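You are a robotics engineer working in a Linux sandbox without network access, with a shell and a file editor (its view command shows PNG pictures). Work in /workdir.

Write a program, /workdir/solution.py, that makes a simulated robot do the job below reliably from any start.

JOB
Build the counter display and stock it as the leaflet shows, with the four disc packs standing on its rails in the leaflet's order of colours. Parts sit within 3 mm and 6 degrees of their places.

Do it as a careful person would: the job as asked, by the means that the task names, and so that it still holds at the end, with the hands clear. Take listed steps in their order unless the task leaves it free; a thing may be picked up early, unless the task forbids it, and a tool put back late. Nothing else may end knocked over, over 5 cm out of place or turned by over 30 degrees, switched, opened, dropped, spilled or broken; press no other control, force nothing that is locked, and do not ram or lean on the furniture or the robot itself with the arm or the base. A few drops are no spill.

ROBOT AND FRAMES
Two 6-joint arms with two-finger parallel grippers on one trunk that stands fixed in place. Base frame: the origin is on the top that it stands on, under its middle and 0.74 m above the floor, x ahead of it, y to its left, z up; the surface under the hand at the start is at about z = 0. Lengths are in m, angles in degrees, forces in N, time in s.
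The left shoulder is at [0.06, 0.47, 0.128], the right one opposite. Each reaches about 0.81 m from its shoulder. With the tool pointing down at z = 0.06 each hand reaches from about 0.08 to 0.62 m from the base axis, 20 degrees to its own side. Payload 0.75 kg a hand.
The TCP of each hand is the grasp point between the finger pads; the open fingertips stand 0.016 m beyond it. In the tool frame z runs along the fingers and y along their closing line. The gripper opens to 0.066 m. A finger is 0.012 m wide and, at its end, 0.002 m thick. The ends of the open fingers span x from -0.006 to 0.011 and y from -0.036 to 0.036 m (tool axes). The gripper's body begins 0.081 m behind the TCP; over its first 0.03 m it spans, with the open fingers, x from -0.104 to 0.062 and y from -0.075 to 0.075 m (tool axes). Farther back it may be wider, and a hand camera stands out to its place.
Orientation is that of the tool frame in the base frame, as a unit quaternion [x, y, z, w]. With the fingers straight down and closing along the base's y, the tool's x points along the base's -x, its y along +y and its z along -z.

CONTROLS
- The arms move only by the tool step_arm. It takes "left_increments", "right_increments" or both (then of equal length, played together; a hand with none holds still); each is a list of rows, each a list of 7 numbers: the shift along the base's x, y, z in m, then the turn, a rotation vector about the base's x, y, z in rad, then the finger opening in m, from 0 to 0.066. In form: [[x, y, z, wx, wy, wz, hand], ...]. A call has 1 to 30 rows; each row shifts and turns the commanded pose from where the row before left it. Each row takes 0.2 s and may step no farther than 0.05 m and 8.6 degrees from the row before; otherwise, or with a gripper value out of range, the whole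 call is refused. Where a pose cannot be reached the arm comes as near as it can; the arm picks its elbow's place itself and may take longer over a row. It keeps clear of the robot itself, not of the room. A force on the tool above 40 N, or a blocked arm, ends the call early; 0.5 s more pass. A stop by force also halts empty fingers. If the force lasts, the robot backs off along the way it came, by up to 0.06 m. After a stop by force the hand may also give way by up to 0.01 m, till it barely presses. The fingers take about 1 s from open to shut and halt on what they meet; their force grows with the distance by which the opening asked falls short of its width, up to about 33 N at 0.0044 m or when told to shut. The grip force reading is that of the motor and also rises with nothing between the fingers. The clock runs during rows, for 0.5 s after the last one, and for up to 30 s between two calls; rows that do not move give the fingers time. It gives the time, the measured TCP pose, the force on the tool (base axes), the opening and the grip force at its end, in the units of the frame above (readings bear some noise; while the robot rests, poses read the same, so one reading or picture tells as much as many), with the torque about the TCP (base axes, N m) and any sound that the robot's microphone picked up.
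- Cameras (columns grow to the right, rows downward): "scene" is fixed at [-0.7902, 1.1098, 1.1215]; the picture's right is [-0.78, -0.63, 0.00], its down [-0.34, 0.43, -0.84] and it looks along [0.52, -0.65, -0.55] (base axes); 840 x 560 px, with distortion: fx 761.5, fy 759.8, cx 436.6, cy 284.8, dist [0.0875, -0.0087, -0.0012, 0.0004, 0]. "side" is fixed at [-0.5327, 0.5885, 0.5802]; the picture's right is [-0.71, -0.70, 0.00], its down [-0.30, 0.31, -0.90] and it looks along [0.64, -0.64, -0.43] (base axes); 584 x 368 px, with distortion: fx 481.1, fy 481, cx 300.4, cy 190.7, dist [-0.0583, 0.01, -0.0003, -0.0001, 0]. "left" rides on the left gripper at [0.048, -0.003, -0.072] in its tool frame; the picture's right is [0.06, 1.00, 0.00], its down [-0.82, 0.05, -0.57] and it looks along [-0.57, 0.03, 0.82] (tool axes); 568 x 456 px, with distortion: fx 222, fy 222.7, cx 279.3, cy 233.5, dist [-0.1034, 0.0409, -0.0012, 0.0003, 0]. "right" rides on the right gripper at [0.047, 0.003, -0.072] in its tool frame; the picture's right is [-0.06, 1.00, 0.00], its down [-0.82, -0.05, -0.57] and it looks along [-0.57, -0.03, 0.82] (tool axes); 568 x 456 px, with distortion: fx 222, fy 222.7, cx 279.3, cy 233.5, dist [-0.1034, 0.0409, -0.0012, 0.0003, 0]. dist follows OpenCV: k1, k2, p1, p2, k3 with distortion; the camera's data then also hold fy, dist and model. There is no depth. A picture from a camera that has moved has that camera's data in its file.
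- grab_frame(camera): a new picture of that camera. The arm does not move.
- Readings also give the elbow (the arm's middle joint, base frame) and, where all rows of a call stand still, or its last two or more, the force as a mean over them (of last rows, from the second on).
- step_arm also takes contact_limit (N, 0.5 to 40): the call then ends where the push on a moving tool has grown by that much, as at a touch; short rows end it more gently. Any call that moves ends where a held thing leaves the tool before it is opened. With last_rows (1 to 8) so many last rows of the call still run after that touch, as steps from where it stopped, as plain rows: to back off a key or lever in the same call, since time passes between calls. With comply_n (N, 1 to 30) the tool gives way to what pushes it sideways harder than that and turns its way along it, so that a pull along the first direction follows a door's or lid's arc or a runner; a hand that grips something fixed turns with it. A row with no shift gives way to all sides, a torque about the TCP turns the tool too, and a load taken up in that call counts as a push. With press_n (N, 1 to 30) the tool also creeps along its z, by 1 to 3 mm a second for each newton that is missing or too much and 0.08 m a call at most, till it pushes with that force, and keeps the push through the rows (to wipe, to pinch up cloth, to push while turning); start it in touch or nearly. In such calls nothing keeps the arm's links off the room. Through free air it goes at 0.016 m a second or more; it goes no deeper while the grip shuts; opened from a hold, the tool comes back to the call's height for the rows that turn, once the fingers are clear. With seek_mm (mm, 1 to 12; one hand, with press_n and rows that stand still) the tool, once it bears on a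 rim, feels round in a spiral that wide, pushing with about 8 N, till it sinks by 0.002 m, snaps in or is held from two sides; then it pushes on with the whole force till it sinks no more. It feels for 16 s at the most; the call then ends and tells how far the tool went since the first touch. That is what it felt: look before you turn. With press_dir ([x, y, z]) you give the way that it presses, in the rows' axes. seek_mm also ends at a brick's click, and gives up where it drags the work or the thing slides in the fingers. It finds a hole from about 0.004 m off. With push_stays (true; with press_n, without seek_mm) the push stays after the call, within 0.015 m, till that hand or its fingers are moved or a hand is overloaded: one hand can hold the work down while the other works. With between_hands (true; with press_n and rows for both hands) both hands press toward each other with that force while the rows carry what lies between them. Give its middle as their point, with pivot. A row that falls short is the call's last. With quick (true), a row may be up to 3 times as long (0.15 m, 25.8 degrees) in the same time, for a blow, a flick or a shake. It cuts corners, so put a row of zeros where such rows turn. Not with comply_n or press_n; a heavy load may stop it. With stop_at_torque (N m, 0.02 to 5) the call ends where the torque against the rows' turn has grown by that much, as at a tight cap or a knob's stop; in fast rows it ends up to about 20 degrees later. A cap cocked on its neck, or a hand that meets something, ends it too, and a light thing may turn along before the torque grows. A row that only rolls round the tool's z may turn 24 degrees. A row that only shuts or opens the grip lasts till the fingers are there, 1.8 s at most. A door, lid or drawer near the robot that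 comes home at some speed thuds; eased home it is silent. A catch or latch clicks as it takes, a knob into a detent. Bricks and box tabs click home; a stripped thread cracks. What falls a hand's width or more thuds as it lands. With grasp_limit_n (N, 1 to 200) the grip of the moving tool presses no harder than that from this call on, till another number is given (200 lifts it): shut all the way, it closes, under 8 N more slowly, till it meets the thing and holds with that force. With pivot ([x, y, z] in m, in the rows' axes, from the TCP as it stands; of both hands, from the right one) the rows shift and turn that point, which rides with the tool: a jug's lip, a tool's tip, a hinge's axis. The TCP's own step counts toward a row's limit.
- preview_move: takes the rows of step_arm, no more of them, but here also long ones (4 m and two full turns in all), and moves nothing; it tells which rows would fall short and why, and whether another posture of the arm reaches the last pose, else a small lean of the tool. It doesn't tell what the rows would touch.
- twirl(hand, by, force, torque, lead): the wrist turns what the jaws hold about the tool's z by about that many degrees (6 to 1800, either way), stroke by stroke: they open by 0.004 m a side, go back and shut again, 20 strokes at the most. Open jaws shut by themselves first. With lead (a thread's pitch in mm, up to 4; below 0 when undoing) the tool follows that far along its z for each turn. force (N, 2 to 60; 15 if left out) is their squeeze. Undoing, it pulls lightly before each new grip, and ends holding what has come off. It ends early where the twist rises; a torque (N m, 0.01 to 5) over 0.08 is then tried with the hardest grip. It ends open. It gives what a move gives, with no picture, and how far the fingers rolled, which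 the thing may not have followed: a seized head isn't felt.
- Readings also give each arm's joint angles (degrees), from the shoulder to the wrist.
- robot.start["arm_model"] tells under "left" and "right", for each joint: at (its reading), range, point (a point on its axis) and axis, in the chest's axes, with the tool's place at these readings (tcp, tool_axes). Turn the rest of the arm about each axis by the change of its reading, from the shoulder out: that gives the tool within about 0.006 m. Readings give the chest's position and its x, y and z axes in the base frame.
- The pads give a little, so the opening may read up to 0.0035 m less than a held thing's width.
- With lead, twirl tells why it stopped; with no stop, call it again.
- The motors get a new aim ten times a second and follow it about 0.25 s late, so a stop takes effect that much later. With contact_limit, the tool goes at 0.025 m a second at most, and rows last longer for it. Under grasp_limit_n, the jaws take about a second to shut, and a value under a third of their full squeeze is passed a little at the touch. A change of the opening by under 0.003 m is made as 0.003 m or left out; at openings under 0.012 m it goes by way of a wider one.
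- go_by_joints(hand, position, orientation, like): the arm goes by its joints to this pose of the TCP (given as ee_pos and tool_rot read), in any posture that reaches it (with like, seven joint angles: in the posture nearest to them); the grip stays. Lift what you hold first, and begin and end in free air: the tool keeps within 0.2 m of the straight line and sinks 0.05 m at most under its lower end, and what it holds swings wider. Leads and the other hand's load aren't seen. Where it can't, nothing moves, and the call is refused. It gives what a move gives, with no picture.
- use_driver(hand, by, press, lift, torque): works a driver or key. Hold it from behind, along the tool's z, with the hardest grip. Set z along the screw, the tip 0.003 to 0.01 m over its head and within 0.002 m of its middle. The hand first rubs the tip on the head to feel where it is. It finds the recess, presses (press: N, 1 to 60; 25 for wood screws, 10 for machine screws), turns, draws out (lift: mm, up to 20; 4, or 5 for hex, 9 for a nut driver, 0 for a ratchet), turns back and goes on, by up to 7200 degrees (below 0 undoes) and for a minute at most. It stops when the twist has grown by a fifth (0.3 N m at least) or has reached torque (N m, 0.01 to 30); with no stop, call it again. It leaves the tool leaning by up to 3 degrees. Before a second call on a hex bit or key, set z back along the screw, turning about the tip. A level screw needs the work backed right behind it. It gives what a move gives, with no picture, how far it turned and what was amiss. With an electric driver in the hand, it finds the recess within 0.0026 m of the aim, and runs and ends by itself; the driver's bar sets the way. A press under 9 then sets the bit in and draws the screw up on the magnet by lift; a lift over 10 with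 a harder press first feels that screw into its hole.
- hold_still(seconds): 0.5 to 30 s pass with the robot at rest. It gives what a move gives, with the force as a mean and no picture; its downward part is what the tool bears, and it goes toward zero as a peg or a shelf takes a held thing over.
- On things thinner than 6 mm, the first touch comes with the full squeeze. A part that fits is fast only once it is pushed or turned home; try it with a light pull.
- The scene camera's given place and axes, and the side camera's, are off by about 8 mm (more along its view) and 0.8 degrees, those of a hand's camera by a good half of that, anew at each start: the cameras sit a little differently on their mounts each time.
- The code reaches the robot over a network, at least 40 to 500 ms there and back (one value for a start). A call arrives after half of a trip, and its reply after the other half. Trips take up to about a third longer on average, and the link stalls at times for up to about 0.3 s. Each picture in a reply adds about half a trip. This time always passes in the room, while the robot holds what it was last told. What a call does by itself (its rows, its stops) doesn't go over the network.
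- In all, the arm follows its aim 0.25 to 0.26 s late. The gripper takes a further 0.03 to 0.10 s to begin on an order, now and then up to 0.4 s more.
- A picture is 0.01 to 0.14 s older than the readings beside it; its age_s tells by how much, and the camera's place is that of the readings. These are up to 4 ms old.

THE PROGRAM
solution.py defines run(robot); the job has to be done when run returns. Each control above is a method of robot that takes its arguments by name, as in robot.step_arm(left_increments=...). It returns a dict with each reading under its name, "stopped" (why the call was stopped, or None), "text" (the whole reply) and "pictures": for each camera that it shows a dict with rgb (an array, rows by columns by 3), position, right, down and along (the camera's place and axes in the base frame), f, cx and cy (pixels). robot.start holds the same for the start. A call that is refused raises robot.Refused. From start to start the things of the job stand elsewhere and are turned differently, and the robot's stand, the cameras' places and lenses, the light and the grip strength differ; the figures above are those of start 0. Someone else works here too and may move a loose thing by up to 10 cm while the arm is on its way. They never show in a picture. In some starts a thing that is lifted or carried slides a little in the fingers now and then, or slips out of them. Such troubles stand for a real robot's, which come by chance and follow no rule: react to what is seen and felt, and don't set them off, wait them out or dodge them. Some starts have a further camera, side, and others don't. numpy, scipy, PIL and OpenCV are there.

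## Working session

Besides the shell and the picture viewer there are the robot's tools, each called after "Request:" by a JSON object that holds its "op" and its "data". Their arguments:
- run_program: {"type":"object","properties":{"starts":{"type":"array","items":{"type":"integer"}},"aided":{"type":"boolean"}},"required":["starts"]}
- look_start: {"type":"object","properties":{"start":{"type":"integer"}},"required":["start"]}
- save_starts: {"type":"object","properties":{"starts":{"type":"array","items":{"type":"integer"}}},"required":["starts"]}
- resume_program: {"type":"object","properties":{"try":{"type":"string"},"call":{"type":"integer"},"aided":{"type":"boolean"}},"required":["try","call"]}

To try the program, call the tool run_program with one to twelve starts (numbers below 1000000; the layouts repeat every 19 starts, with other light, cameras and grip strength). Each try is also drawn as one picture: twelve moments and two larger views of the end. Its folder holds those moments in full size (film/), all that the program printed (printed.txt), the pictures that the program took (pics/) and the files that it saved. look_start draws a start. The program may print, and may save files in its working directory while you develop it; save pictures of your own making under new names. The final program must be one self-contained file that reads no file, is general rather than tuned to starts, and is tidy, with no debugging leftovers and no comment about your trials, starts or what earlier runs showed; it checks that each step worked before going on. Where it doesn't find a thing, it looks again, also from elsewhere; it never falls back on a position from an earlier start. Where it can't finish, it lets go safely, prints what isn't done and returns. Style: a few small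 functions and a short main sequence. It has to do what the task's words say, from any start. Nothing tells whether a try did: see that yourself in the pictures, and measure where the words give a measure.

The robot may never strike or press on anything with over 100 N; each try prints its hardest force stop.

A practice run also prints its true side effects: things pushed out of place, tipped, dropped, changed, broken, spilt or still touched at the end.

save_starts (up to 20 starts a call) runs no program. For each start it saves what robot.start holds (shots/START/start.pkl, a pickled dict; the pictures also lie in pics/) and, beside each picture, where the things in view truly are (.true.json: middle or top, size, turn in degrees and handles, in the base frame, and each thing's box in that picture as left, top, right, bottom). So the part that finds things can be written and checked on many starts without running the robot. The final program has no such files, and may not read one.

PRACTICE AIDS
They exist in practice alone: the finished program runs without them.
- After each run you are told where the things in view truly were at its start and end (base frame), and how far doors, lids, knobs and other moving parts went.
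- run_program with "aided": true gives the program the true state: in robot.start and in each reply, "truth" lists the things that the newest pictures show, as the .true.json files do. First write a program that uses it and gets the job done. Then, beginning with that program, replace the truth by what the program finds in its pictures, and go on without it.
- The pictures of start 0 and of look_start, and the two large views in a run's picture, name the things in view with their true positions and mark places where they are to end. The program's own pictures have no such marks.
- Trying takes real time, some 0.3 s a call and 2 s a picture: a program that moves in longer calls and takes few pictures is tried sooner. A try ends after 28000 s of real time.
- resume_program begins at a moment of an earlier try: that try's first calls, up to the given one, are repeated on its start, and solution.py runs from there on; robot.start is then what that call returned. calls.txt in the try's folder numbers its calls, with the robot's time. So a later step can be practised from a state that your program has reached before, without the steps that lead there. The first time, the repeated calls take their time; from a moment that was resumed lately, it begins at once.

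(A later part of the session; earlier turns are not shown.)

Request:
{"op": "run_program", "data": {"starts": [0]}}

```text
start 0: the program ran to its end; ended at 44 s after 37 calls; force stops 0; side effects: none; picture: runs/003_start0/film.png
truly, at the start (base frame, m): display base middle [0.238, 0.05, 0.011], turned -8.0 degrees; display side middle [0.351, 0.307, 0.069], turned -78.0 degrees; display side middle [0.363, 0.254, 0.069], turned -78.0 degrees; price tag middle [0.369, 0.202, 0.025], turned -78.0 degrees; header sign middle [0.215, 0.281, 0.035], turned -114.0 degrees; beaded rail middle [0.216, -0.246, 0.019], turned -86.0 degrees; beaded rail middle [0.268, -0.243, 0.019], turned -86.0 degrees; disc pack middle [0.269, -0.428, 0.035], turned -85.0 degrees; disc pack middle [0.04, -0.27, 0.035], turned 2.0 degrees; disc pack middle [0.1, -0.127, 0.035], turned -86.0 degrees; disc pack middle [0.425, -0.46, 0.035], turned -72.0 degrees; leaflet middle [0.569, -0.002, 0.133], turned -90.0 degrees; rail rest middle [0.241, -0.244, 0.011], turned -86.0 degrees; pack rest middle [0.37, -0.245, 0.007], turned -90.0 degrees; parts rack middle [0.358, 0.252, 0.01], turned -78.0 degrees; sign rest middle [0.215, 0.281, 0.008], turned -114.0 degrees
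truly, at the end (base frame, m): display base middle [0.238, 0.05, 0.011], turned -8.0 degrees; display side middle [0.351, 0.307, 0.069], turned -78.0 degrees; display side middle [0.363, 0.254, 0.069], turned -78.0 degrees; price tag middle [0.369, 0.202, 0.025], turned -78.0 degrees; header sign middle [0.215, 0.281, 0.035], turned -114.0 degrees; beaded rail middle [0.216, -0.246, 0.019], turned -86.0 degrees; beaded rail middle [0.268, -0.243, 0.019], turned -86.0 degrees; disc pack middle [0.269, -0.428, 0.035], turned -85.0 degrees; disc pack middle [0.04, -0.27, 0.035], turned 2.0 degrees; disc pack middle [0.1, -0.127, 0.035], turned -86.0 degrees; disc pack middle [0.425, -0.46, 0.035], turned -72.0 degrees; rail rest middle [0.241, -0.244, 0.011], turned -86.0 degrees; pack rest middle [0.37, -0.245, 0.007], turned -90.0 degrees; leaflet middle [0.569, -0.002, 0.133], turned -90.0 degrees; parts rack middle [0.358, 0.252, 0.01], turned -78.0 degrees; sign rest middle [0.215, 0.281, 0.008], turned -114.0 degrees
1, 54.5]
18.6 [0.35, 0.0549, 0.2499] [0.005, 1.0, 0.014, -0.01] [-0.9, 1.3, -1.2] [55.1, 45.5, 0.0, 13.7, 0.1, 122.9, 54.5]
19.7 [0.3505, 0.0541, 0.2423] [0.005, 1.0, 0.018, -0.013] [6.2, -8.5, 3.4] [55.1, 42.9, 0.0, 20.4, 0.0, 119.2, 54.4]
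20.8 [0.3503, 0.0544, 0.2434] [0.006, 1.0, 0.017, -0.012] [5.5, -6.1, 1.3] [55.1, 42.6, 0.0, 20.8, 0.0, 119.0, 54.4]
21.9 [0.348, 0.0542, 0.2459] [0.005, 1.0, 0.014, -0.01] [6.8, -10.4, 3.7] [55.3, 41.5, 0.0, 22.4, 0.0, 118.1, 54.6]
23.1 [0.3476, 0.0543, 0.2448] [0.005, 1.0, 0.015, -0.011] [7.5, -9.4, 4.0] [55.3, 41.1, 0.0, 23.4, 0.0, 117.6, 54.6]
24.2 [0.3471, 0.0551, 0.2455] [0.005, 1.0, 0.015, -0.011] [8.2, -10.6, 4.3] [55.3, 40.7, 0.0, 24.0, 0.0, 117.4, 54.6]
25.3 [0.347, 0.0554, 0.2462] [0.005, 1.0, 0.015, -0.011] [7.9, -11.0, 4.2] [55.3, 40.5, 0.0, 24.2, 0.0, 117.4, 54.6]
26.4 [0.3468, 0.0557, 0.2459] [0.005, 1.0, 0.014, -0.011] [8.1, -10.4, 4.4] [55.3, 40.1, 0.0, 25.0, 0.0, 116.9, 54.6]
27.5 [0.3463, 0.0561, 0.246] [0.005, 1.0, 0.015, -0.011] [8.3, -11.2, 4.5] [55.3, 39.9, 0.0, 25.3, 0.0, 116.8, 54.6]
28.6 [0.3457, 0.0574, 0.247] [0.005, 1.0, 0.014, -0.011] [8.1, -11.8, 4.3] [55.3, 39.1, 0.0, 26.6, 0.0, 116.3, 54.6]
29.7 [0.3452, 0.0584, 0.2462] [0.005, 1.0, 0.015, -0.011] [7.6, -11.9, 6.4] [55.3, 38.4, 0.0, 28.1, 0.0, 115.6, 54.6]
30.9 [0.3449, 0.0589, 0.2467] [0.005, 1.0, 0.015, -0.011] [8.4, -11.9, 5.3] [55.3, 38.2, 0.0, 28.4, 0.0, 115.5, 54.6]
32.0 [0.3459, 0.0593, 0.2461] [0.005, 1.0, 0.014, -0.01] [8.2, -11.9, 6.1] [55.2, 37.9, 0.0, 29.0, 0.0, 115.1, 54.5]
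33.1 [0.346, 0.0593, 0.2462] [0.005, 1.0, 0.013, -0.009] [7.1, -10.7, 4.2] [55.1, 37.9, 0.0, 29.0, 0.0, 115.0, 54.5]
34.3 [0.3459, 0.0593, 0.244] [0.005, 1.0, 0.014, -0.01] [8.0, -12.1, 5.3] [55.1, 37.5, 0.0, 30.3, 0.0, 114.2, 54.5]
35.5 [0.3461, 0.0592, 0.2423] [0.005, 1.0, 0.014, -0.01] [7.9, -11.8, 5.5] [55.1, 37.3, 0.0, 30.9, 0.0, 113.8, 54.5]
36.6 [0.346, 0.0595, 0.2423] [0.005, 1.0, 0.015, -0.01] [4.3, -8.7, 2.8] [55.1, 37.1, 0.0, 31.3, 0.0, 113.7, 54.5]
37.7 [0.3463, 0.0592, 0.24] [0.005, 1.0, 0.015, -0.01] [7.8, -12.0, 4.9] [55.1, 36.9, 0.0, 32.0, 0.0, 113.1, 54.5]
38.8 [0.3465, 0.0594, 0.2388] [0.005, 1.0, 0.015, -0.01] [8.4, -12.0, 6.0] [55.1, 36.7, 0.0, 32.7, 0.0, 112.6, 54.5]
39.9 [0.3462, 0.0598, 0.2388] [0.005, 1.0, 0.014, -0.01] [8.5, -12.4, 5.6] [55.1, 36.3, 0.0, 33.5, 0.0, 112.2, 54.5]
0.734379768371582 43.4 [0.3452, 0.0611, 0.2698] [0.005, 1.0, 0.002, -0.002] [-1.5, 1.1, 0.1] [55.1, 43.0, 0.0, 14.2, 0.0, 123.2, 54.5]
0.09211277961730957
```

```bash
cd /workdir; ls -R runs/003_start0 | head -40; cut -c1-400 runs/003_start0/printed.txt | head -120; head -20 runs/003_start0/calls.txt
```

```text
runs/003_start0:
calls.txt
film
film.png
pics
printed.txt
solution.py

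runs/003_start0/film:
00_0s.png
01_5s.png
02_5s.png
03_11s.png
04_16s.png
05_22s.png
06_22s.png
07_28s.png
08_33s.png
09_39s.png
10_39s.png
11_44s.png

runs/003_start0/pics:
000_left.json
000_left.png
000_right.json
000_right.png
000_scene.json
000_scene.png
000_side.json
000_side.png
002_left.json
002_left.png
/workdir/runs/003_start0 2 3.13.15 (main, Aug  5 2026, 12:25:43) [GCC 15.3.0] ['Refused', '__class__', '__delattr__', '__dict__', '__dir__', '__doc__', '__eq__', '__firstlineno__', '__format__', '__ge__', '__getattr__', '__getattribute__', '__getstate__', '__gt__', '__hash__', '__init__', '__init_subclass__', '__le__', '__lt__', '__module__', '__ne__', '__new__', '__reduce__', '__reduce_ex__', '__
0.4500598907470703 clock: 1.7
left_ee_pos: [0.3476, 0.054, 0.2522]
left_tool_rot: [0.004, 1.0, 0.012, -0.009]
left_force: [-2.3, 2.3, -1.4]
left_moment: [-0.03, 0.02, 0.06]
left_opening: 0.066
left_grip_force: 0.1
left_joint angles: [55.3, 44.6, 0.0, 14.9, 0.1, 122.2, 54.8]
left_elbow: [0.2039, 0.2621, 0.3001]
left hand out of reach, approached as far as the arm can: row 5 (row 5: joint 5 at its end (1 is at the shoulder); short by 0.011 m and 0.0 degrees)
right_ee_pos: [0.3078, -0.172, 0.2568]
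right_tool_rot: [-0.003, 1.0, -0.007, -0.008]
right_force: [-0.6, -0.6, 0.2]
right_moment: [0.0, -0.11, -0.01]
right_opening: 0.066
right_grip_force: 0.0
right_joint angles: [50.2, 6.7, 0.0, 76.1, 0.2, 98.4, 49.8]
right_elbow: [0.1201, -0.3981, 0.419]
left joints allow a turn about the tool's z of: [230.0, -120.0]
chest position: [0.0001, -0.0, 0.128]
chest axes: [[1.0, 0.0, 0.0], [0.0, 1.0, 0.0], [0.0, 0.0, 1.0]] ['stopped', 'text', 'clock', 'left_ee_pos', 'left_tool_rot', 'left_force', 'left_moment', 'left_opening', 'left_grip_force', 'left_joint angles', 'left_elbow', 'left hand out of reach, approached as far as the arm can', 'right_ee_pos', 'right_tool_rot', 'right_force', 'right_moment', 'right_opening', 'right_grip_force', 'right_joint a
0.5327296257019043 taken ['stopped', 'text', 'taken', 'pictures'] ['left']
0.33925843238830566 clock: 3.8
left_ee_pos: [0.3476, 0.054, 0.253]
left_tool_rot: [0.004, 1.0, 0.01, -0.008]
left_force: [-1.7, 2.0, -1.7]
left_mean force: [-2.17, 2.59, -1.01]
left_moment: [0.03, 0.05, 0.02]
left_opening: 0.066
left_grip_force: 0.1
left_joint angles: [55.3, 44.7, 0.0, 14.7, 0.1, 122.2, 54.8]
left_elbow: [0.2039, 0.2621, 0.3001]
right_ee_pos: [0.3078, -0.172, 0.2568]
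right_tool_rot: [-0.003, 1.0, -0.007, -0.008]
right_force: [-0.8, -0.9, -0.1]
right_mean force: [-0.32, -0.15, -0.34]
right_moment: [-0.03, -0.09, -0.03]
right_opening: 0.066
right_grip_force: 0.0
right_joint angles: [50.2, 6.7, 0.0, 76.1, 0.2, 98.4, 49.8]
right_elbow: [0.1201, -0.3981, 0.419]
chest position: [0.0001, -0.0, 0.128]
chest axes: [[1.0, 0.0, 0.0], [0.0, 1.0, 0.0], [0.0, 0.0, 1.0]] ['stopped', 'text', 'clock', 'left_ee_pos', 'left_tool_rot', 'left_force', 'left_mean force', 'left_moment', 'left_opening', 'left_grip_force', 'left_joint angles', 'left_elbow', 'right_ee_pos', 'right_tool_rot', 'right_force', 'right_mean force', 'right_moment', 'right_opening', 'right_grip_force', 'right_joint angles', 'right_elbow'
0.140655517578125 left hand would fall short: row 1 (row 1: the arm is stretched; short by 0.316 m and 0.0 degrees; no clear posture reaches the last pose from here) ['stopped', 'text', 'left hand would fall short', 'pictures'] []
0.26 5.3 [0.3476, 0.054, 0.2531] [0.004, 1.0, 0.01, -0.008] [-2.0, 1.9, -1.1] [55.3, 44.7, 0.0, 14.6, 0.1, 122.2, 54.8]
0.44 6.4 [0.3495, 0.0514, 0.2485] [0.004, 1.0, 0.01, -0.008] [1.6, -2.3, -1.5] [55.3, 46.4, 0.0, 12.1, 0.1, 123.0, 54.8]
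0.26 7.5 [0.3495, 0.0512, 0.2474] [0.005, 1.0, 0.012, -0.009] [1.5, -2.0, -0.8] [55.3, 46.4, 0.0, 12.5, 0.1, 122.9, 54.7]
0.23 8.6 [0.3503, 0.0519, 0.2473] [0.005, 1.0, 0.012, -0.009] [0.4, -2.0, -0.2] [55.2, 46.3, 0.0, 12.6, 0.1, 122.8, 54.6]
0.24 9.7 [0.3503, 0.052, 0.2474] [0.005, 1.0, 0.012, -0.009] [0.3, -1.9, -0.5] [55.2, 46.3, 0.0, 12.6, 0.1, 122.8, 54.6]
0.25 10.8 [0.3511, 0.0525, 0.2475] [0.005, 1.0, 0.012, -0.009] [0.3, -2.2, -0.1] [55.1, 46.2, 0.0, 12.7, 0.1, 122.8, 54.5]
0.44 11.9 [0.3512, 0.0527, 0.2476] [0.005, 1.0, 0.012, -0.009] [0.2, -2.0, -1.7] [55.1, 46.2, 0.0, 12.7, 0.1, 122.8, 54.5]
0.23 13.0 [0.3513, 0.0528, 0.2477] [0.005, 1.0, 0.012, -0.009] [0.0, -1.7, -1.4] [55.1, 46.2, 0.0, 12.7, 0.1, 122.8, 54.5]
14.1 [0.3513, 0.0529, 0.2478] [0.005, 1.0, 0.012, -0.009] [0.3, -2.3, -1.0] [55.1, 46.2, 0.0, 12.7, 0.1, 122.8, 54.5]
15.2 [0.3515, 0.0527, 0.2473] [0.005, 1.0, 0.012, -0.009] [1.3, -1.5, -1.9] [55.0, 46.5, 0.0, 12.3, 0.1, 123.0, 54.5]
16.3 [0.352, 0.0522, 0.2471] [0.005, 1.0, 0.011, -0.008] [0.3, -1.4, -2.1] [55.0, 46.9, 0.0, 11.4, 0.1, 123.3, 54.5]
17.4 [0.3514, 0.0527, 0.2458] [0.005, 1.0, 0.015, -0.01] [1.0, -0.7, -1.5] [55.0, 46.6, 0.0, 12.5, 0.1, 123.1, 54.5]
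18.6 [0.35, 0.0549, 0.2499] [0.005, 1.0, 0.014, -0.01] [-0.9, 1.3, -1.2] [55.1, 45.5, 0.0, 13.7, 0.1, 122.9, 54.5]
19.7 [0.3505, 0.0541, 0.2423] [0.005, 1.0, 0.018, -0.013] [6.2, -8.5, 3.4] [55.1, 42.9, 0.0, 20.4, 0.0, 119.2, 54.4]
20.8 [0.3503, 0.0544, 0.2434] [0.006, 1.0, 0.017, -0.012] [5.5, -6.1, 1.3] [55.1, 42.6, 0.0, 20.8, 0.0, 119.0, 54.4]
21.9 [0.348, 0.0542, 0.2459] [0.005, 1.0, 0.014, -0.01] [6.8, -10.4, 3.7] [55.3, 41.5, 0.0, 22.4, 0.0, 118.1, 54.6]
23.1 [0.3476, 0.0543, 0.2448] [0.005, 1.0, 0.015, -0.011] [7.5, -9.4, 4.0] [55.3, 41.1, 0.0, 23.4, 0.0, 117.6, 54.6]
24.2 [0.3471, 0.0551, 0.2455] [0.005, 1.0, 0.015, -0.011] [8.2, -10.6, 4.3] [55.3, 40.7, 0.0, 24.0, 0.0, 117.4, 54.6]
25.3 [0.347, 0.0554, 0.2462] [0.005, 1.0, 0.015, -0.011] [7.9, -11.0, 4.2] [55.3, 40.5, 0.0, 24.2, 0.0, 117.4, 54.6]
26.4 [0.3468, 0.0557, 0.2459] [0.005, 1.0, 0.014, -0.011] [8.1, -10.4, 4.4] [55.3, 40.1, 0.0, 25.0, 0.0, 116.9, 54.6]
27.5 [0.3463, 0.0561, 0.246] [0.005, 1.0, 0.015, -0.011] [8.3, -11.2, 4.5] [55.3, 39.9, 0.0, 25.3, 0.0, 116.8, 54.6]
28.6 [0.3457, 0.0574, 0.247] [0.005, 1.0, 0.014, -0.011] [8.1, -11.8, 4.3] [55.3, 39.1, 0.0, 26.6, 0.0, 116.3, 54.6]
29.7 [0.3452, 0.0584, 0.2462] [0.005, 1.0, 0.015, -0.011] [7.6, -11.9, 6.4] [55.3, 38.4, 0.0, 28.1, 0.0, 115.6, 54.6]
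30.9 [0.3449, 0.0589, 0.2467] [0.005, 1.0, 0.015, -0.011] [8.4, -11.9, 5.3] [55.3, 38.2, 0.0, 28.4, 0.0, 115.5, 54.6]
32.0 [0.3459, 0.0593, 0.2461] [0.005, 1.0, 0.014, -0.01] [8.2, -11.9, 6.1] [55.2, 37.9, 0.0, 29.0, 0.0, 115.1, 54.5]
33.1 [0.346, 0.0593, 0.2462] [0.005, 1.0, 0.013, -0.009] [7.1, -10.7, 4.2] [55.1, 37.9, 0.0, 29.0, 0.0, 115.0, 54.5]
34.3 [0.3459, 0.0593, 0.244] [0.005, 1.0, 0.014, -0.01] [8.0, -12.1, 5.3] [55.1, 37.5, 0.0, 30.3, 0.0, 114.2, 54.5]
35.5 [0.3461, 0.0592, 0.2423] [0.005, 1.0, 0.014, -0.01] [7.9, -11.8, 5.5] [55.1, 37.3, 0.0, 30.9, 0.0, 113.8, 54.5]
36.6 [0.346, 0.0595, 0.2423] [0.005, 1.0, 0.015, -0.01] [4.3, -8.7, 2.8] [55.1, 37.1, 0.0, 31.3, 0.0, 113.7, 54.5]
37.7 [0.3463, 0.0592, 0.24] [0.005, 1.0, 0.015, -0.01] [7.8, -12.0, 4.9] [55.1, 36.9, 0.0, 32.0, 0.0, 113.1, 54.5]
38.8 [0.3465, 0.0594, 0.2388] [0.005, 1.0, 0.015, -0.01] [8.4, -12.0, 6.0] [55.1, 36.7, 0.0, 32.7, 0.0, 112.6, 54.5]
39.9 [0.3462, 0.0598, 0.2388] [0.005, 1.0, 0.014, -0.01] [8.5, -12.4, 5.6] [55.1, 36.3, 0.0, 33.5, 0.0, 112.2, 54.5]
0.734379768371582 43.4 [0.3452, 0.0611, 0.2698] [0.005, 1.0, 0.002, -0.002] [-1.5, 1.1, 0.1] [55.1, 43.0, 0.0, 14.2, 0.0, 123.2, 54.5]
0.09211277961730957
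1 1.7 s step_arm
2 2.1 s grab_frame
3 3.8 s hold_still
4 4.2 s preview_move
5 5.3 s step_arm
6 6.4 s step_arm
7 7.5 s step_arm
8 8.6 s step_arm
9 9.7 s step_arm
10 10.8 s step_arm
11 11.9 s step_arm
12 13.0 s step_arm
13 14.1 s step_arm
14 15.2 s step_arm
15 16.3 s step_arm
16 17.4 s step_arm
17 18.6 s step_arm
18 19.7 s step_arm
19 20.8 s step_arm
20 21.9 s step_arm
```

View /workdir/runs/002_start6/pics/000_scene.png

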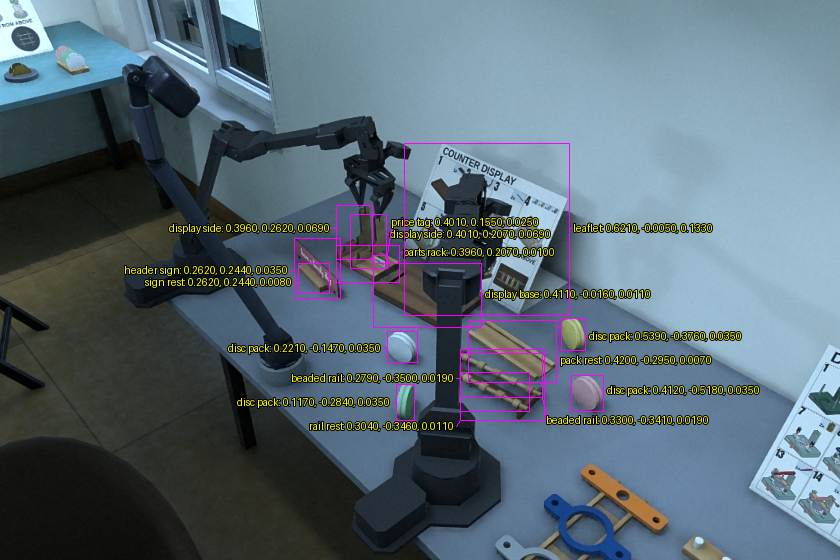

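```bash
mkdir -p /workdir/dev && cd /workdir
cat > dev/xlib.py <<'E'
import json, math, time
import numpy as np, cv2
from scipy.spatial.transform import Rotation as Rot

def pose(R, p):
    T = np.eye(4); T[:3,:3] = R; T[:3,3] = p; return T
def rz(a): return Rot.from_euler('z', a, degrees=True).as_matrix()
def ry(a): return Rot.from_euler('y', a, degrees=True).as_matrix()
def rx(a): return Rot.from_euler('x', a, degrees=True).as_matrix()
DOWN = np.diag([-1., 1., -1.])
def tool(p, yaw=0, pitch=0, roll=0):
    # pitch>0: fingers tip toward the way the camera looks
    return pose(rz(yaw) @ ry(-pitch) @ rx(roll) @ DOWN, p)
def ik(hand, T):
    sg = 1 if hand == 'left' else -1
    W = T[:3,3] - 0.2*T[:3,2] - np.array([0.06, 0.47*sg, 0.128])
    az = math.atan2(W[1], W[0]); r = math.hypot(W[0], W[1]); d = math.hypot(r, W[2])
    a, b = 0.30594, 0.3
    c = (d*d - a*a - b*b)/(2*a*b)
    if abs(c) > 1: return None
    e = math.acos(c)
    up = math.atan2(r, W[2]) - math.atan2(b*math.sin(e), a + b*math.cos(e))
    F = rz(math.degrees(az)) @ ry(math.degrees(up+e))
    M = F.T @ T[:3,:3]
    q6 = math.acos(np.clip(M[2,2], -1, 1)); q5 = math.atan2(M[1,2], M[0,2]); q7 = math.atan2(M[2,1], -M[2,0])
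    return np.degrees([-sg*az, up - 0.19740, e + 0.19740, -sg*q5, q6, -sg*q7])
class Bot:
    def __init__(s, robot):
        s.r = robot; s.n = 0; s.log = open('log.jsonl', 'w'); s.last = robot.start
        s.cmd = {h: s.read(h) for h in ('left','right')}; s.open = {'left':0.066,'right':0.066}
    def read(s, h):
        return pose(Rot.from_quat(s.last[h+'_tool_rot']).as_matrix(), s.last[h+'_ee_pos'])
    def call(s, name, **k):
        r = getattr(s.r, name)(**k); s.n += 1
        if 'left_ee_pos' in r: s.last = r
        d = {a: b for a, b in s.last.items() if a not in ('pictures','arm_model')}
        d.update(n=s.n, call=name, args=k, text=r['text'], cmd={h: s.cmd[h].tolist() for h in s.cmd})
        if 'truth' in r: d['truth'] = r['truth']
        s.log.write(json.dumps(d, default=lambda o: o.tolist())+'\n'); s.log.flush()
        return r
    def move(s, h, T, opening=None, v=0.03, w=8, tail=0, **k):
        if opening is not None: s.open[h] = opening
        C = s.cmd[h]; dp = T[:3,3]-C[:3,3]; dr = Rot.from_matrix(T[:3,:3] @ C[:3,:3].T).as_rotvec()
        n = max(1, math.ceil(np.linalg.norm(dp)/v), math.ceil(np.degrees(np.linalg.norm(dr))/w))
        rows = [[*(dp/n), *(dr/n), s.open[h]]]*n + [[0,0,0,0,0,0,s.open[h]]]*tail
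        s.cmd[h] = T.copy()
        for i in range(0, len(rows), 30):
            r = s.call('step_arm', **{h+'_increments': [list(map(float,x)) for x in rows[i:i+30]]}, **k)
            ex = [l for l in r['text'].split('\n') if ':' not in l or l.split(':')[0] not in s.r.start]
            ex = [l for l in ex if 'joints allow' not in l and 'mean force' not in l]
            if r['stopped'] or ex: print('  !', s.n, r['stopped'], ex)
            if r['stopped']: break
        return r
    def err(s, h):
        A, C = s.read(h), s.cmd[h]
        return np.round((A[:3,3]-C[:3,3])*1000,1), np.round(np.degrees(Rot.from_matrix(A[:3,:3]@C[:3,:3].T).as_rotvec()),2)
    def pic(s, c): return s.call('grab_frame', camera=c)['pictures'][c]
def look(target, dist, yaw, pitch=0):
    T = tool([0,0,0], yaw, pitch)
    c = np.array([0.048,0,-0.072]); d = np.array([-0.57,0,0.82])
    T[:3,3] = np.array(target) - T[:3,:3] @ (c + d*dist)
    return T
E
cat > /tmp/t.py <<'E'
import sys; sys.path.insert(0,'/workdir/dev')
from xlib import *
import pickle
for s in (0,3):
  d=pickle.load(open(f'/workdir/shots/{s}/start.pkl','rb'))
  for h in ('left','right'):
    T=pose(Rot.from_quat(d[h+'_tool_rot']).as_matrix(), d[h+'_ee_pos'])
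    print(ik(h,T).round(1), d[h+'_joint angles'])
E
python3 /tmp/t.py; grep -n "pictures" runs/003_start0/printed.txt | cut -c400-1200 | head -3
```

```text
[ 55.4  34.8  41.    0.  105.6  54.8] [55.3, 34.7, 0.0, 41.3, 0.1, 105.4, 54.8]
[50.2  6.6 76.2 -0.1 98.3 49.9] [50.2, 6.7, 0.0, 76.1, 0.0, 98.4, 49.8]
[ 4.90e+01 -1.90e+00  8.11e+01  1.00e-01  1.02e+02  4.88e+01] [49.0, -1.8, 0.0, 81.0, 0.1, 102.1, 48.8]
[53.3 22.4 61.7 -0.1 97.1 53. ] [53.3, 22.5, 0.0, 61.6, 0.0, 97.2, 52.9]
nt angles', 'right_elbow', "left joints allow a turn about the tool's z of", 'chest position', 'chest axes', 'pictures'] []

bow', 'chest position', 'chest axes', 'pictures'] []
```

```bash
cd /workdir && cat > solution.py <<'E'
import sys; sys.path.insert(0,'/workdir/dev')
from xlib import *
def run(robot):
    b=Bot(robot)
    def view(h,T,name):
        q=ik(h,T)
        b.move(h,T,tail=2); b.pic(h); print(b.n,name,h,None if q is None else q.round(0),*b.err(h), b.last[h+'_force'])
    b.move('right',tool([0.25,-0.3,0.25],20))
    view('left',tool([0.30,0.03,0.15],0),'base')
    view('left',tool([0.30,0.03,0.10],0),'base')
    view('left',tool([0.29,0.10,0.06],-8),'slot')
    view('left',tool([0.25,0.03,0.06],-8),'tagslot')
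    view('left',tool([0.32,0.10,0.12],-98),'base')
    view('left',tool([0.32,0.10,0.06],-98),'base')
    view('left',tool([0.25,0.12,0.18],-50),'base')
    view('left',tool([0.3,0.2,0.22],-20),'rack')
    view('left',tool([0.33,0.28,0.19],-20),'rack')
    view('left',tool([0.36,0.38,0.21],-110),'rack')
    view('left',tool([0.41,0.44,0.19],-110),'rack')
    view('left',tool([0.415,0.45,0.10],-110,10),'rack')
    view('left',tool([0.415,0.45,0.20],-110,10),'rack')
    view('left',tool([0.3,0.3,0.25],-20),'rack')
    view('left',tool([0.15,0.2,0.2],0),'sign')
    view('left',tool([0.13,0.2,0.12],0),'sign')
    view('left',tool([0.13,0.2,0.07],0,10),'sign')
    view('left',tool([0.13,0.2,0.2],0),'sign')
    view('left',tool([0.25,0.2,0.2],-160),'signback')
    view('left',tool([0.25,0.2,0.13],-160),'signback')
    view('left',tool([0.25,0.3,0.25],-40),'park')
    view('right',tool([0.24,-0.245,0.15],0),'rails')
    view('right',tool([0.22,-0.245,0.08],-5),'rails')
    view('right',tool([0.21,-0.32,0.06],-5),'rails')
    view('right',tool([0.24,-0.37,0.06],85),'rails')
    view('right',tool([0.24,-0.3,0.15],85),'rails')
    view('right',tool([0.42,-0.2,0.13],0),'disc')
    view('right',tool([0.42,-0.2,0.11],73),'disc')
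    view('right',tool([0.40,-0.08,0.17],0,10),'leaflet')
    view('right',tool([0.44,-0.12,0.20],0,0),'leaflet')
    view('right',tool([0.44,-0.14,0.16],0,0),'leaflet')
    view('right',tool([0.42,-0.14,0.20],0,20),'leaflet')
    view('right',tool([0.40,-0.02,0.15],0,20),'leaflet')
    view('right',tool([0.30,-0.02,0.15],0,0),'base')
    T=b.cmd['right'].copy()
    for ax in range(3):
      for sg in (1,-1):
        for k in range(5):
            T[ax,3]+=0.001*sg; b.move('right',T); print(ax,sg,b.last['right_ee_pos'],*b.err('right'),b.last['right_force'])
    for o in (0.05,0.035,0.02,0.01,0.0):
        b.move('right',T,o,tail=3); b.pic('right'); print(b.n,o,b.last['right_opening'],b.last['right_grip_force'])
E
```

```text
(no output)
```

Request:
{"op": "run_program", "data": {"starts": [10]}}

```text
start 10: the program ran to its end; ended at 119 s after 109 calls; force stops 0; side effects: none; picture: runs/004_start10/film.png
truly, at the start (base frame, m): display base middle [0.327, 0.02, 0.011], turned -98.0 degrees; display side middle [0.392, 0.348, 0.069], turned -110.0 degrees; display side middle [0.374, 0.297, 0.069], turned -110.0 degrees; price tag middle [0.351, 0.25, 0.025], turned -110.0 degrees; header sign middle [0.191, 0.203, 0.035], turned -84.0 degrees; beaded rail middle [0.223, -0.243, 0.019], turned -95.0 degrees; beaded rail middle [0.275, -0.247, 0.019], turned -95.0 degrees; disc pack middle [0.089, -0.141, 0.035], turned -40.0 degrees; disc pack middle [0.434, -0.179, 0.035], turned -17.0 degrees; disc pack middle [0.514, -0.241, 0.035], turned -98.0 degrees; disc pack middle [0.142, 0.012, 0.035], turned 74.0 degrees; sign rest middle [0.191, 0.203, 0.008], turned -84.0 degrees; parts rack middle [0.369, 0.298, 0.01], turned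 -110.0 degrees; pack rest middle [0.37, -0.245, 0.007], turned -90.0 degrees; rail rest middle [0.248, -0.245, 0.011], turned -95.0 degrees; leaflet middle [0.569, 0.02, 0.133], turned -90.0 degrees
truly, at the end (base frame, m): display base middle [0.327, 0.02, 0.011], turned -98.0 degrees; display side middle [0.392, 0.348, 0.069], turned -110.0 degrees; display side middle [0.374, 0.297, 0.069], turned -110.0 degrees; price tag middle [0.351, 0.25, 0.025], turned -110.0 degrees; header sign middle [0.191, 0.203, 0.035], turned -84.0 degrees; beaded rail middle [0.223, -0.243, 0.019], turned -95.0 degrees; beaded rail middle [0.275, -0.247, 0.019], turned -95.0 degrees; disc pack middle [0.089, -0.141, 0.035], turned -40.0 degrees; disc pack middle [0.434, -0.179, 0.035], turned -17.0 degrees; disc pack middle [0.514, -0.241, 0.035], turned -98.0 degrees; disc pack middle [0.142, 0.012, 0.035], turned 74.0 degrees; sign rest middle [0.191, 0.203, 0.008], turned -84.0 degrees; rail rest middle [0.248, -0.245, 0.011], turned -95.0 degrees; parts rack middle [0.369, 0.298, 0.01], turned -110.0 degrees; leaflet middle [0.569, 0.02, 0.133], turned -90.0 degrees; pack rest middle [0.37, -0.245, 0.007], turned -90.0 degrees
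0.11] [1.8, 4.4, -1.1]
0 1 [0.3022, -0.0229, 0.1399] [ -0.8  -2.9 -10.1] [-1.03  0.   -0.11] [-0.4, -2.0, -2.5]
0 1 [0.3021, -0.0229, 0.1404] [-1.9 -2.9 -9.6] [-1.03  0.   -0.11] [-2.0, -4.3, -3.6]
0 1 [0.3022, -0.0228, 0.1414] [-2.8 -2.8 -8.6] [-0.92  0.   -0.11] [-2.4, -4.3, -3.1]
0 -1 [0.3022, -0.0228, 0.1416] [-1.8 -2.8 -8.4] [-0.92  0.   -0.11] [-0.6, -0.1, -2.1]
0 -1 [0.3023, -0.0228, 0.1417] [-0.7 -2.8 -8.3] [-0.92  0.   -0.11] [2.3, 3.2, -0.2]
0 -1 [0.3023, -0.0228, 0.1418] [ 0.3 -2.8 -8.2] [-0.92 -0.11 -0.11] [3.1, 5.3, 0.2]
0 -1 [0.3025, -0.0224, 0.1413] [ 1.5 -2.4 -8.7] [-0.69 -0.11 -0.11] [3.9, 7.2, 0.5]
0 -1 [0.3024, -0.0224, 0.1414] [ 2.4 -2.4 -8.6] [-0.69 -0.11 -0.11] [5.3, 8.5, 0.8]
1 1 [0.3023, -0.0224, 0.1414] [ 2.3 -3.4 -8.6] [-0.69 -0.11 -0.23] [3.2, 3.9, 0.8]
1 1 [0.302, -0.0227, 0.1416] [ 2.  -4.7 -8.4] [-0.8  -0.11 -0.23] [0.8, -0.8, -1.9]
1 1 [0.3018, -0.0222, 0.144] [ 1.8 -5.2 -6. ] [-0.69 -0.11 -0.23] [-2.8, -5.5, -3.2]
1 1 [0.3016, -0.0211, 0.1464] [ 1.6 -5.1 -3.6] [-0.57 -0.23 -0.23] [-3.3, -7.0, -2.7]
1 1 [0.301, -0.0205, 0.147] [ 1.  -5.5 -3. ] [-0.46 -0.23 -0.23] [-2.2, -9.5, -3.6]
1 -1 [0.3012, -0.0199, 0.1478] [ 1.2 -3.9 -2.2] [-0.34 -0.34 -0.23] [-0.4, -1.9, -0.4]
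1 -1 [0.3013, -0.0195, 0.1478] [ 1.3 -2.5 -2.2] [-0.34 -0.34 -0.23] [1.9, 1.9, 1.8]
1 -1 [0.3013, -0.0194, 0.1477] [ 1.3 -1.4 -2.3] [-0.23 -0.34 -0.23] [2.7, 5.0, 1.4]
1 -1 [0.3011, -0.0197, 0.1467] [ 1.1 -0.7 -3.3] [-0.34 -0.34 -0.23] [3.6, 6.5, 1.4]
1 -1 [0.3001, -0.0214, 0.1415] [ 0.1 -1.4 -8.5] [-0.69 -0.11 -0.23] [4.6, 9.4, 1.6]
2 1 [0.2999, -0.0216, 0.1415] [-0.1 -1.6 -9.5] [-0.8  -0.11 -0.11] [2.7, 5.4, -0.5]
2 1 [0.2994, -0.0226, 0.1415] [ -0.6  -2.6 -10.5] [-1.03  0.   -0.11] [-0.5, -0.2, -1.9]
2 1 [0.2992, -0.0231, 0.1418] [ -0.8  -3.1 -11.2] [-1.03  0.11 -0.11] [0.7, 0.8, -1.9]
2 1 [0.2993, -0.023, 0.1439] [ -0.7  -3.  -10.1] [-1.15  0.11 -0.11] [-2.1, -2.8, -4.2]
2 1 [0.2991, -0.0229, 0.1453] [-0.9 -2.9 -9.7] [-1.03  0.11 -0.11] [-2.1, -3.3, -3.0]
2 -1 [0.2991, -0.0229, 0.1455] [-0.9 -2.9 -8.5] [-1.03  0.11 -0.23] [0.8, 1.5, -1.9]
2 -1 [0.3, -0.0219, 0.1458] [ 0.  -1.9 -7.2] [-0.8   0.   -0.11] [1.4, 4.3, 0.5]
2 -1 [0.3002, -0.0215, 0.1458] [ 0.2 -1.5 -6.2] [-0.69 -0.11 -0.11] [2.4, 3.7, 0.5]
2 -1 [0.3003, -0.0208, 0.1457] [ 0.3 -0.8 -5.3] [-0.46 -0.23 -0.11] [4.2, 6.0, 1.1]
2 -1 [0.3004, -0.0206, 0.1447] [ 0.4 -0.6 -5.3] [-0.34 -0.34 -0.11] [3.7, 7.8, 1.9]
101 0.05 0.05 0.0
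103 0.035 0.035 0.1
105 0.02 0.0199 0.0
107 0.01 0.0101 0.1
109 0.0 0.0 26.0
```

```bash
cd /workdir; cut -c1-200 runs/004_start10/printed.txt | head -44; cat > /tmp/mont.py <<'E'
import sys,cv2,glob,numpy as np
run=sys.argv[1]; out=sys.argv[2]; cols=int(sys.argv[3]); s=float(sys.argv[4])
ims=[]
for n in sys.argv[5:]:
    f=sorted(glob.glob(f'{run}/pics/{int(n):03d}_*.png'))[0]
    im=cv2.imread(f)
    if 'left' in f or 'right' in f: im=cv2.rotate(im,cv2.ROTATE_180)
    else: im=cv2.resize(im,(568,456))
    im=cv2.resize(im,None,fx=s,fy=s,interpolation=cv2.INTER_CUBIC if s>1 else cv2.INTER_AREA)
    cv2.putText(im,n,(5,20),0,0.7,(0,255,255),2); ims.append(im)
while len(ims)%cols: ims.append(ims[0]*0)
cv2.imwrite(out,np.vstack([np.hstack(ims[i:i+cols]) for i in range(0,len(ims),cols)]))
E
ls runs/004_start10/pics | grep png | tr '\n' ' '
```

```text
3 base left [61. 30. 62. -0. 88. 61.] [-1.   4.6 -0.8] [ 0.46  0.11 -0.34] [-3.6, 7.1, -1.5]
5 base left [61. 31. 69. -0. 80. 61.] [0.6 1.9 5.4] [-0.46 -0.46 -0.23] [1.0, -0.6, 2.7]
7 slot left [58. 21. 94. -0. 65. 50.] [-3.   2.  -2.8] [ 0.24  0.21 -0.14] [3.9, -6.6, -0.9]
9 tagslot left [67. 29. 81. -0. 70. 59.] [-1.8  5.6  1.6] [ 0.    0.   -0.14] [-2.3, 7.6, -0.7]
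11 base left [ 55.  20.  83.  -0.  77. -43.] [-4.8  0.8 -9.4] [1.49 2.66 0.13] [0.6, 0.0, -3.8]
13 base left [ 55.  24.  89.  -0.  67. -43.] [-2.3 -1.5  5.8] [-0.14  1.55  0.13] [0.6, -1.4, 2.3]
15 base left [62.  8. 89. -0. 83. 12.] [ 1.4  1.7 -6.3] [ 0.53  1.4  -0.31] [1.0, -1.5, -2.9]
17 rack left [48.  0. 91. -0. 89. 28.] [ 0.7 -3.  -0.7] [-0.26  0.51 -0.51] [4.3, -4.9, 0.9]
19 rack left [ 35.  -5. 103.  -0.  82.  15.] [ 0.  -1.7  0.2] [-0.48  0.55  0.08] [4.4, -3.2, 2.6]
21 rack left [ 17.  -9. 103.  -0.  85. -93.] [-1.9 -2.   1.4] [-0.04  3.05  0.21] [-2.0, -0.8, -3.5]
23 rack left [   5.   -1.   99.   -0.   82. -105.] [-2.9 -1.8  3.3] [-0.35  2.69  0.21] [-4.6, -0.7, -2.2]
25 rack left [  -2.    6.  108.   10.   70. -116.] [-0.9 -1.4  7.5] [-0.25  1.74 -0.1 ] [0.7, -1.1, 2.7]
27 rack left [  -2.    2.   94.    9.   88. -113.] [-1.5 -1.9 -2.2] [-0.48  3.23 -0.47] [0.9, 0.0, -3.8]
29 rack left [ 35. -12.  99.  -0.  93.  15.] [-0.2  1.1 -1. ] [-0.5   1.13 -0.04] [-0.1, 1.6, -4.2]
31 sign left [ 72. -14. 110.  -0.  84.  72.] [ 1.  -0.3  8.3] [-0.46 -0.69 -0.23] [0.5, 1.0, 1.4]
33 sign left [ 75. -11. 123.  -0.  68.  75.] [2.  1.3 9.3] [-0.69 -0.69  0.11] [1.3, -0.4, 2.2]
35 sign left [ 83.  -7. 131. -12.  56.  89.] [0.8 0.5 7.8] [-0.57 -0.44 -0.05] [1.5, -0.2, 2.5]
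37 sign left [ 75. -15. 111.  -0.  84.  75.] [-1.4  1.2 -0.2] [ 0.57 -0.57  0.  ] [-0.9, 0.2, -4.1]
39 signback left [  55.   -5.  102.   -0.   84. -105.] [-4.   0.   3.8] [1.68 1.69 0.04] [-3.6, 3.5, -2.6]
41 signback left [  55.   -2.  112.   -0.   70. -105.] [-2.  -1.3  7.8] [1.06 1.23 0.04] [0.2, -2.0, 2.4]
43 park left [ 42. -20. 106.  -0.  94.   2.] [-2.2 -2.9  0.7] [-0.28  1.57 -0.75] [0.2, 0.2, -2.1]
45 rails right [ 51. -11. 118.   0.  74.  51.] [-2.2 -2.4  5.8] [ 0.57 -0.46 -0.23] [0.5, -1.1, 0.3]
47 rails right [ 55.  -8. 129.   0.  59.  60.] [-0.9 -2.6  8.5] [ 0.77 -0.72 -0.04] [1.7, 0.7, 2.8]
49 rails right [ 45. -18. 143.   0.  55.  50.] [-3.  -1.5  6. ] [ 0.44 -0.48 -0.04] [1.7, 3.9, 0.5]
51 rails right [ 29. -19. 144.   0.  55. -56.] [-3.6 -2.6  5.5] [ 0.56  1.6  -0.19] [-3.4, 0.1, -0.3]
53 rails right [ 43. -19. 125.   0.  74. -42.] [-2.5 -5.5  3. ] [ 0.08  1.78 -0.03] [-2.6, -4.1, -2.9]
55 disc right [37. 19. 82.  0. 78. 37.] [-4.5 -2.1  0.1] [0.23 0.46 0.69] [-7.0, -4.6, -1.3]
57 disc right [ 37.  20.  85.   0.  75. -36.] [-2.2 -0.2  4.7] [ 0.65  1.05 -0.09] [1.7, 1.6, 2.2]
59 leaflet right [52. 28. 61. -8. 85. 52.] [-1.1 -5.5 -0.8] [0.09 0.24 0.24] [-5.4, -8.1, -2.9]
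61 leaflet right [ 43.  36.  42.   0. 102.  43.] [-1.4 -2.8 -3.5] [ 0.    0.23 -0.23] [-8.6, -7.6, -4.1]
63 leaflet right [41. 30. 59.  0. 91. 41.] [ -1.3  -0.3 -10.8] [-0.34  0.69 -0.11] [8.2, 7.6, 1.9]
65 leaflet right [ 49.  16.  76. -15.  75.  51.] [ 1.5 -0.8 -7. ] [-0.35  0.77  0.64] [6.7, 6.1, 2.3]
67 leaflet right [ 59.  36.  53. -17.  80.  60.] [-1.1 -4.3 -3.7] [-0.23  0.42  0.66] [-5.1, -9.5, -2.8]
69 base right [62. 32. 58.  0. 90. 62.] [  2.6  -2.5 -10.5] [-0.92 -0.11 -0.11] [6.0, 9.0, 1.1]
0 1 [0.3025, -0.0225, 0.1396] [  1.5  -2.5 -10.4] [-0.92 -0.11 -0.11] [4.6, 6.8, 0.6]
0 1 [0.3024, -0.0225, 0.1397] [  0.4  -2.5 -10.3] [-0.8  -0.11 -0.11] [1.8, 4.4, -1.1]
0 1 [0.3022, -0.0229, 0.1399] [ -0.8  -2.9 -10.1] [-1.03  0.   -0.11] [-0.4, -2.0, -2.5]
0 1 [0.3021, -0.0229, 0.1404] [-1.9 -2.9 -9.6] [-1.03  0.   -0.11] [-2.0, -4.3, -3.6]
0 1 [0.3022, -0.0228, 0.1414] [-2.8 -2.8 -8.6] [-0.92  0.   -0.11] [-2.4, -4.3, -3.1]
0 -1 [0.3022, -0.0228, 0.1416] [-1.8 -2.8 -8.4] [-0.92  0.   -0.11] [-0.6, -0.1, -2.1]
0 -1 [0.3023, -0.0228, 0.1417] [-0.7 -2.8 -8.3] [-0.92  0.   -0.11] [2.3, 3.2, -0.2]
0 -1 [0.3023, -0.0228, 0.1418] [ 0.3 -2.8 -8.2] [-0.92 -0.11 -0.11] [3.1, 5.3, 0.2]
0 -1 [0.3025, -0.0224, 0.1413] [ 1.5 -2.4 -8.7] [-0.69 -0.11 -0.11] [3.9, 7.2, 0.5]
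0 -1 [0.3024, -0.0224, 0.1414] [ 2.4 -2.4 -8.6] [-0.69 -0.11 -0.11] [5.3, 8.5, 0.8]
000_left.png 000_right.png 000_scene.png 000_side.png 003_left.png 006_left.png 008_left.png 010_left.png 013_left.png 015_left.png 017_left.png 020_left.png 022_left.png 025_left.png 027_left.png 029_left.png 032_left.png 034_left.png 037_left.png 039_left.png 041_left.png 044_left.png 047_left.png 049_left.png 052_left.png 054_right.png 056_right.png 059_right.png 061_right.png 064_right.png 066_right.png 069_right.png 071_right.png 074_right.png 076_right.png 078_right.png 081_right.png 083_right.png 120_right.png 122_right.png 124_right.png 126_right.png 129_right.png 
```

```bash
cd /workdir; head -8 runs/004_start10/calls.txt; python3 /tmp/mont.py runs/004_start10 v/a.png 3 1 3 6 8 10 13 15 20 22 25;  python3 /tmp/mont.py runs/004_start10 v/b.png 3 1 27 29 32 39 41 49 56 59 61
```

```text
1 1.8 s step_arm
2 3.9 s step_arm
3 4.0 s grab_frame
4 5.5 s step_arm
5 5.6 s grab_frame
6 7.3 s step_arm
7 7.4 s grab_frame
8 9.1 s step_arm
```

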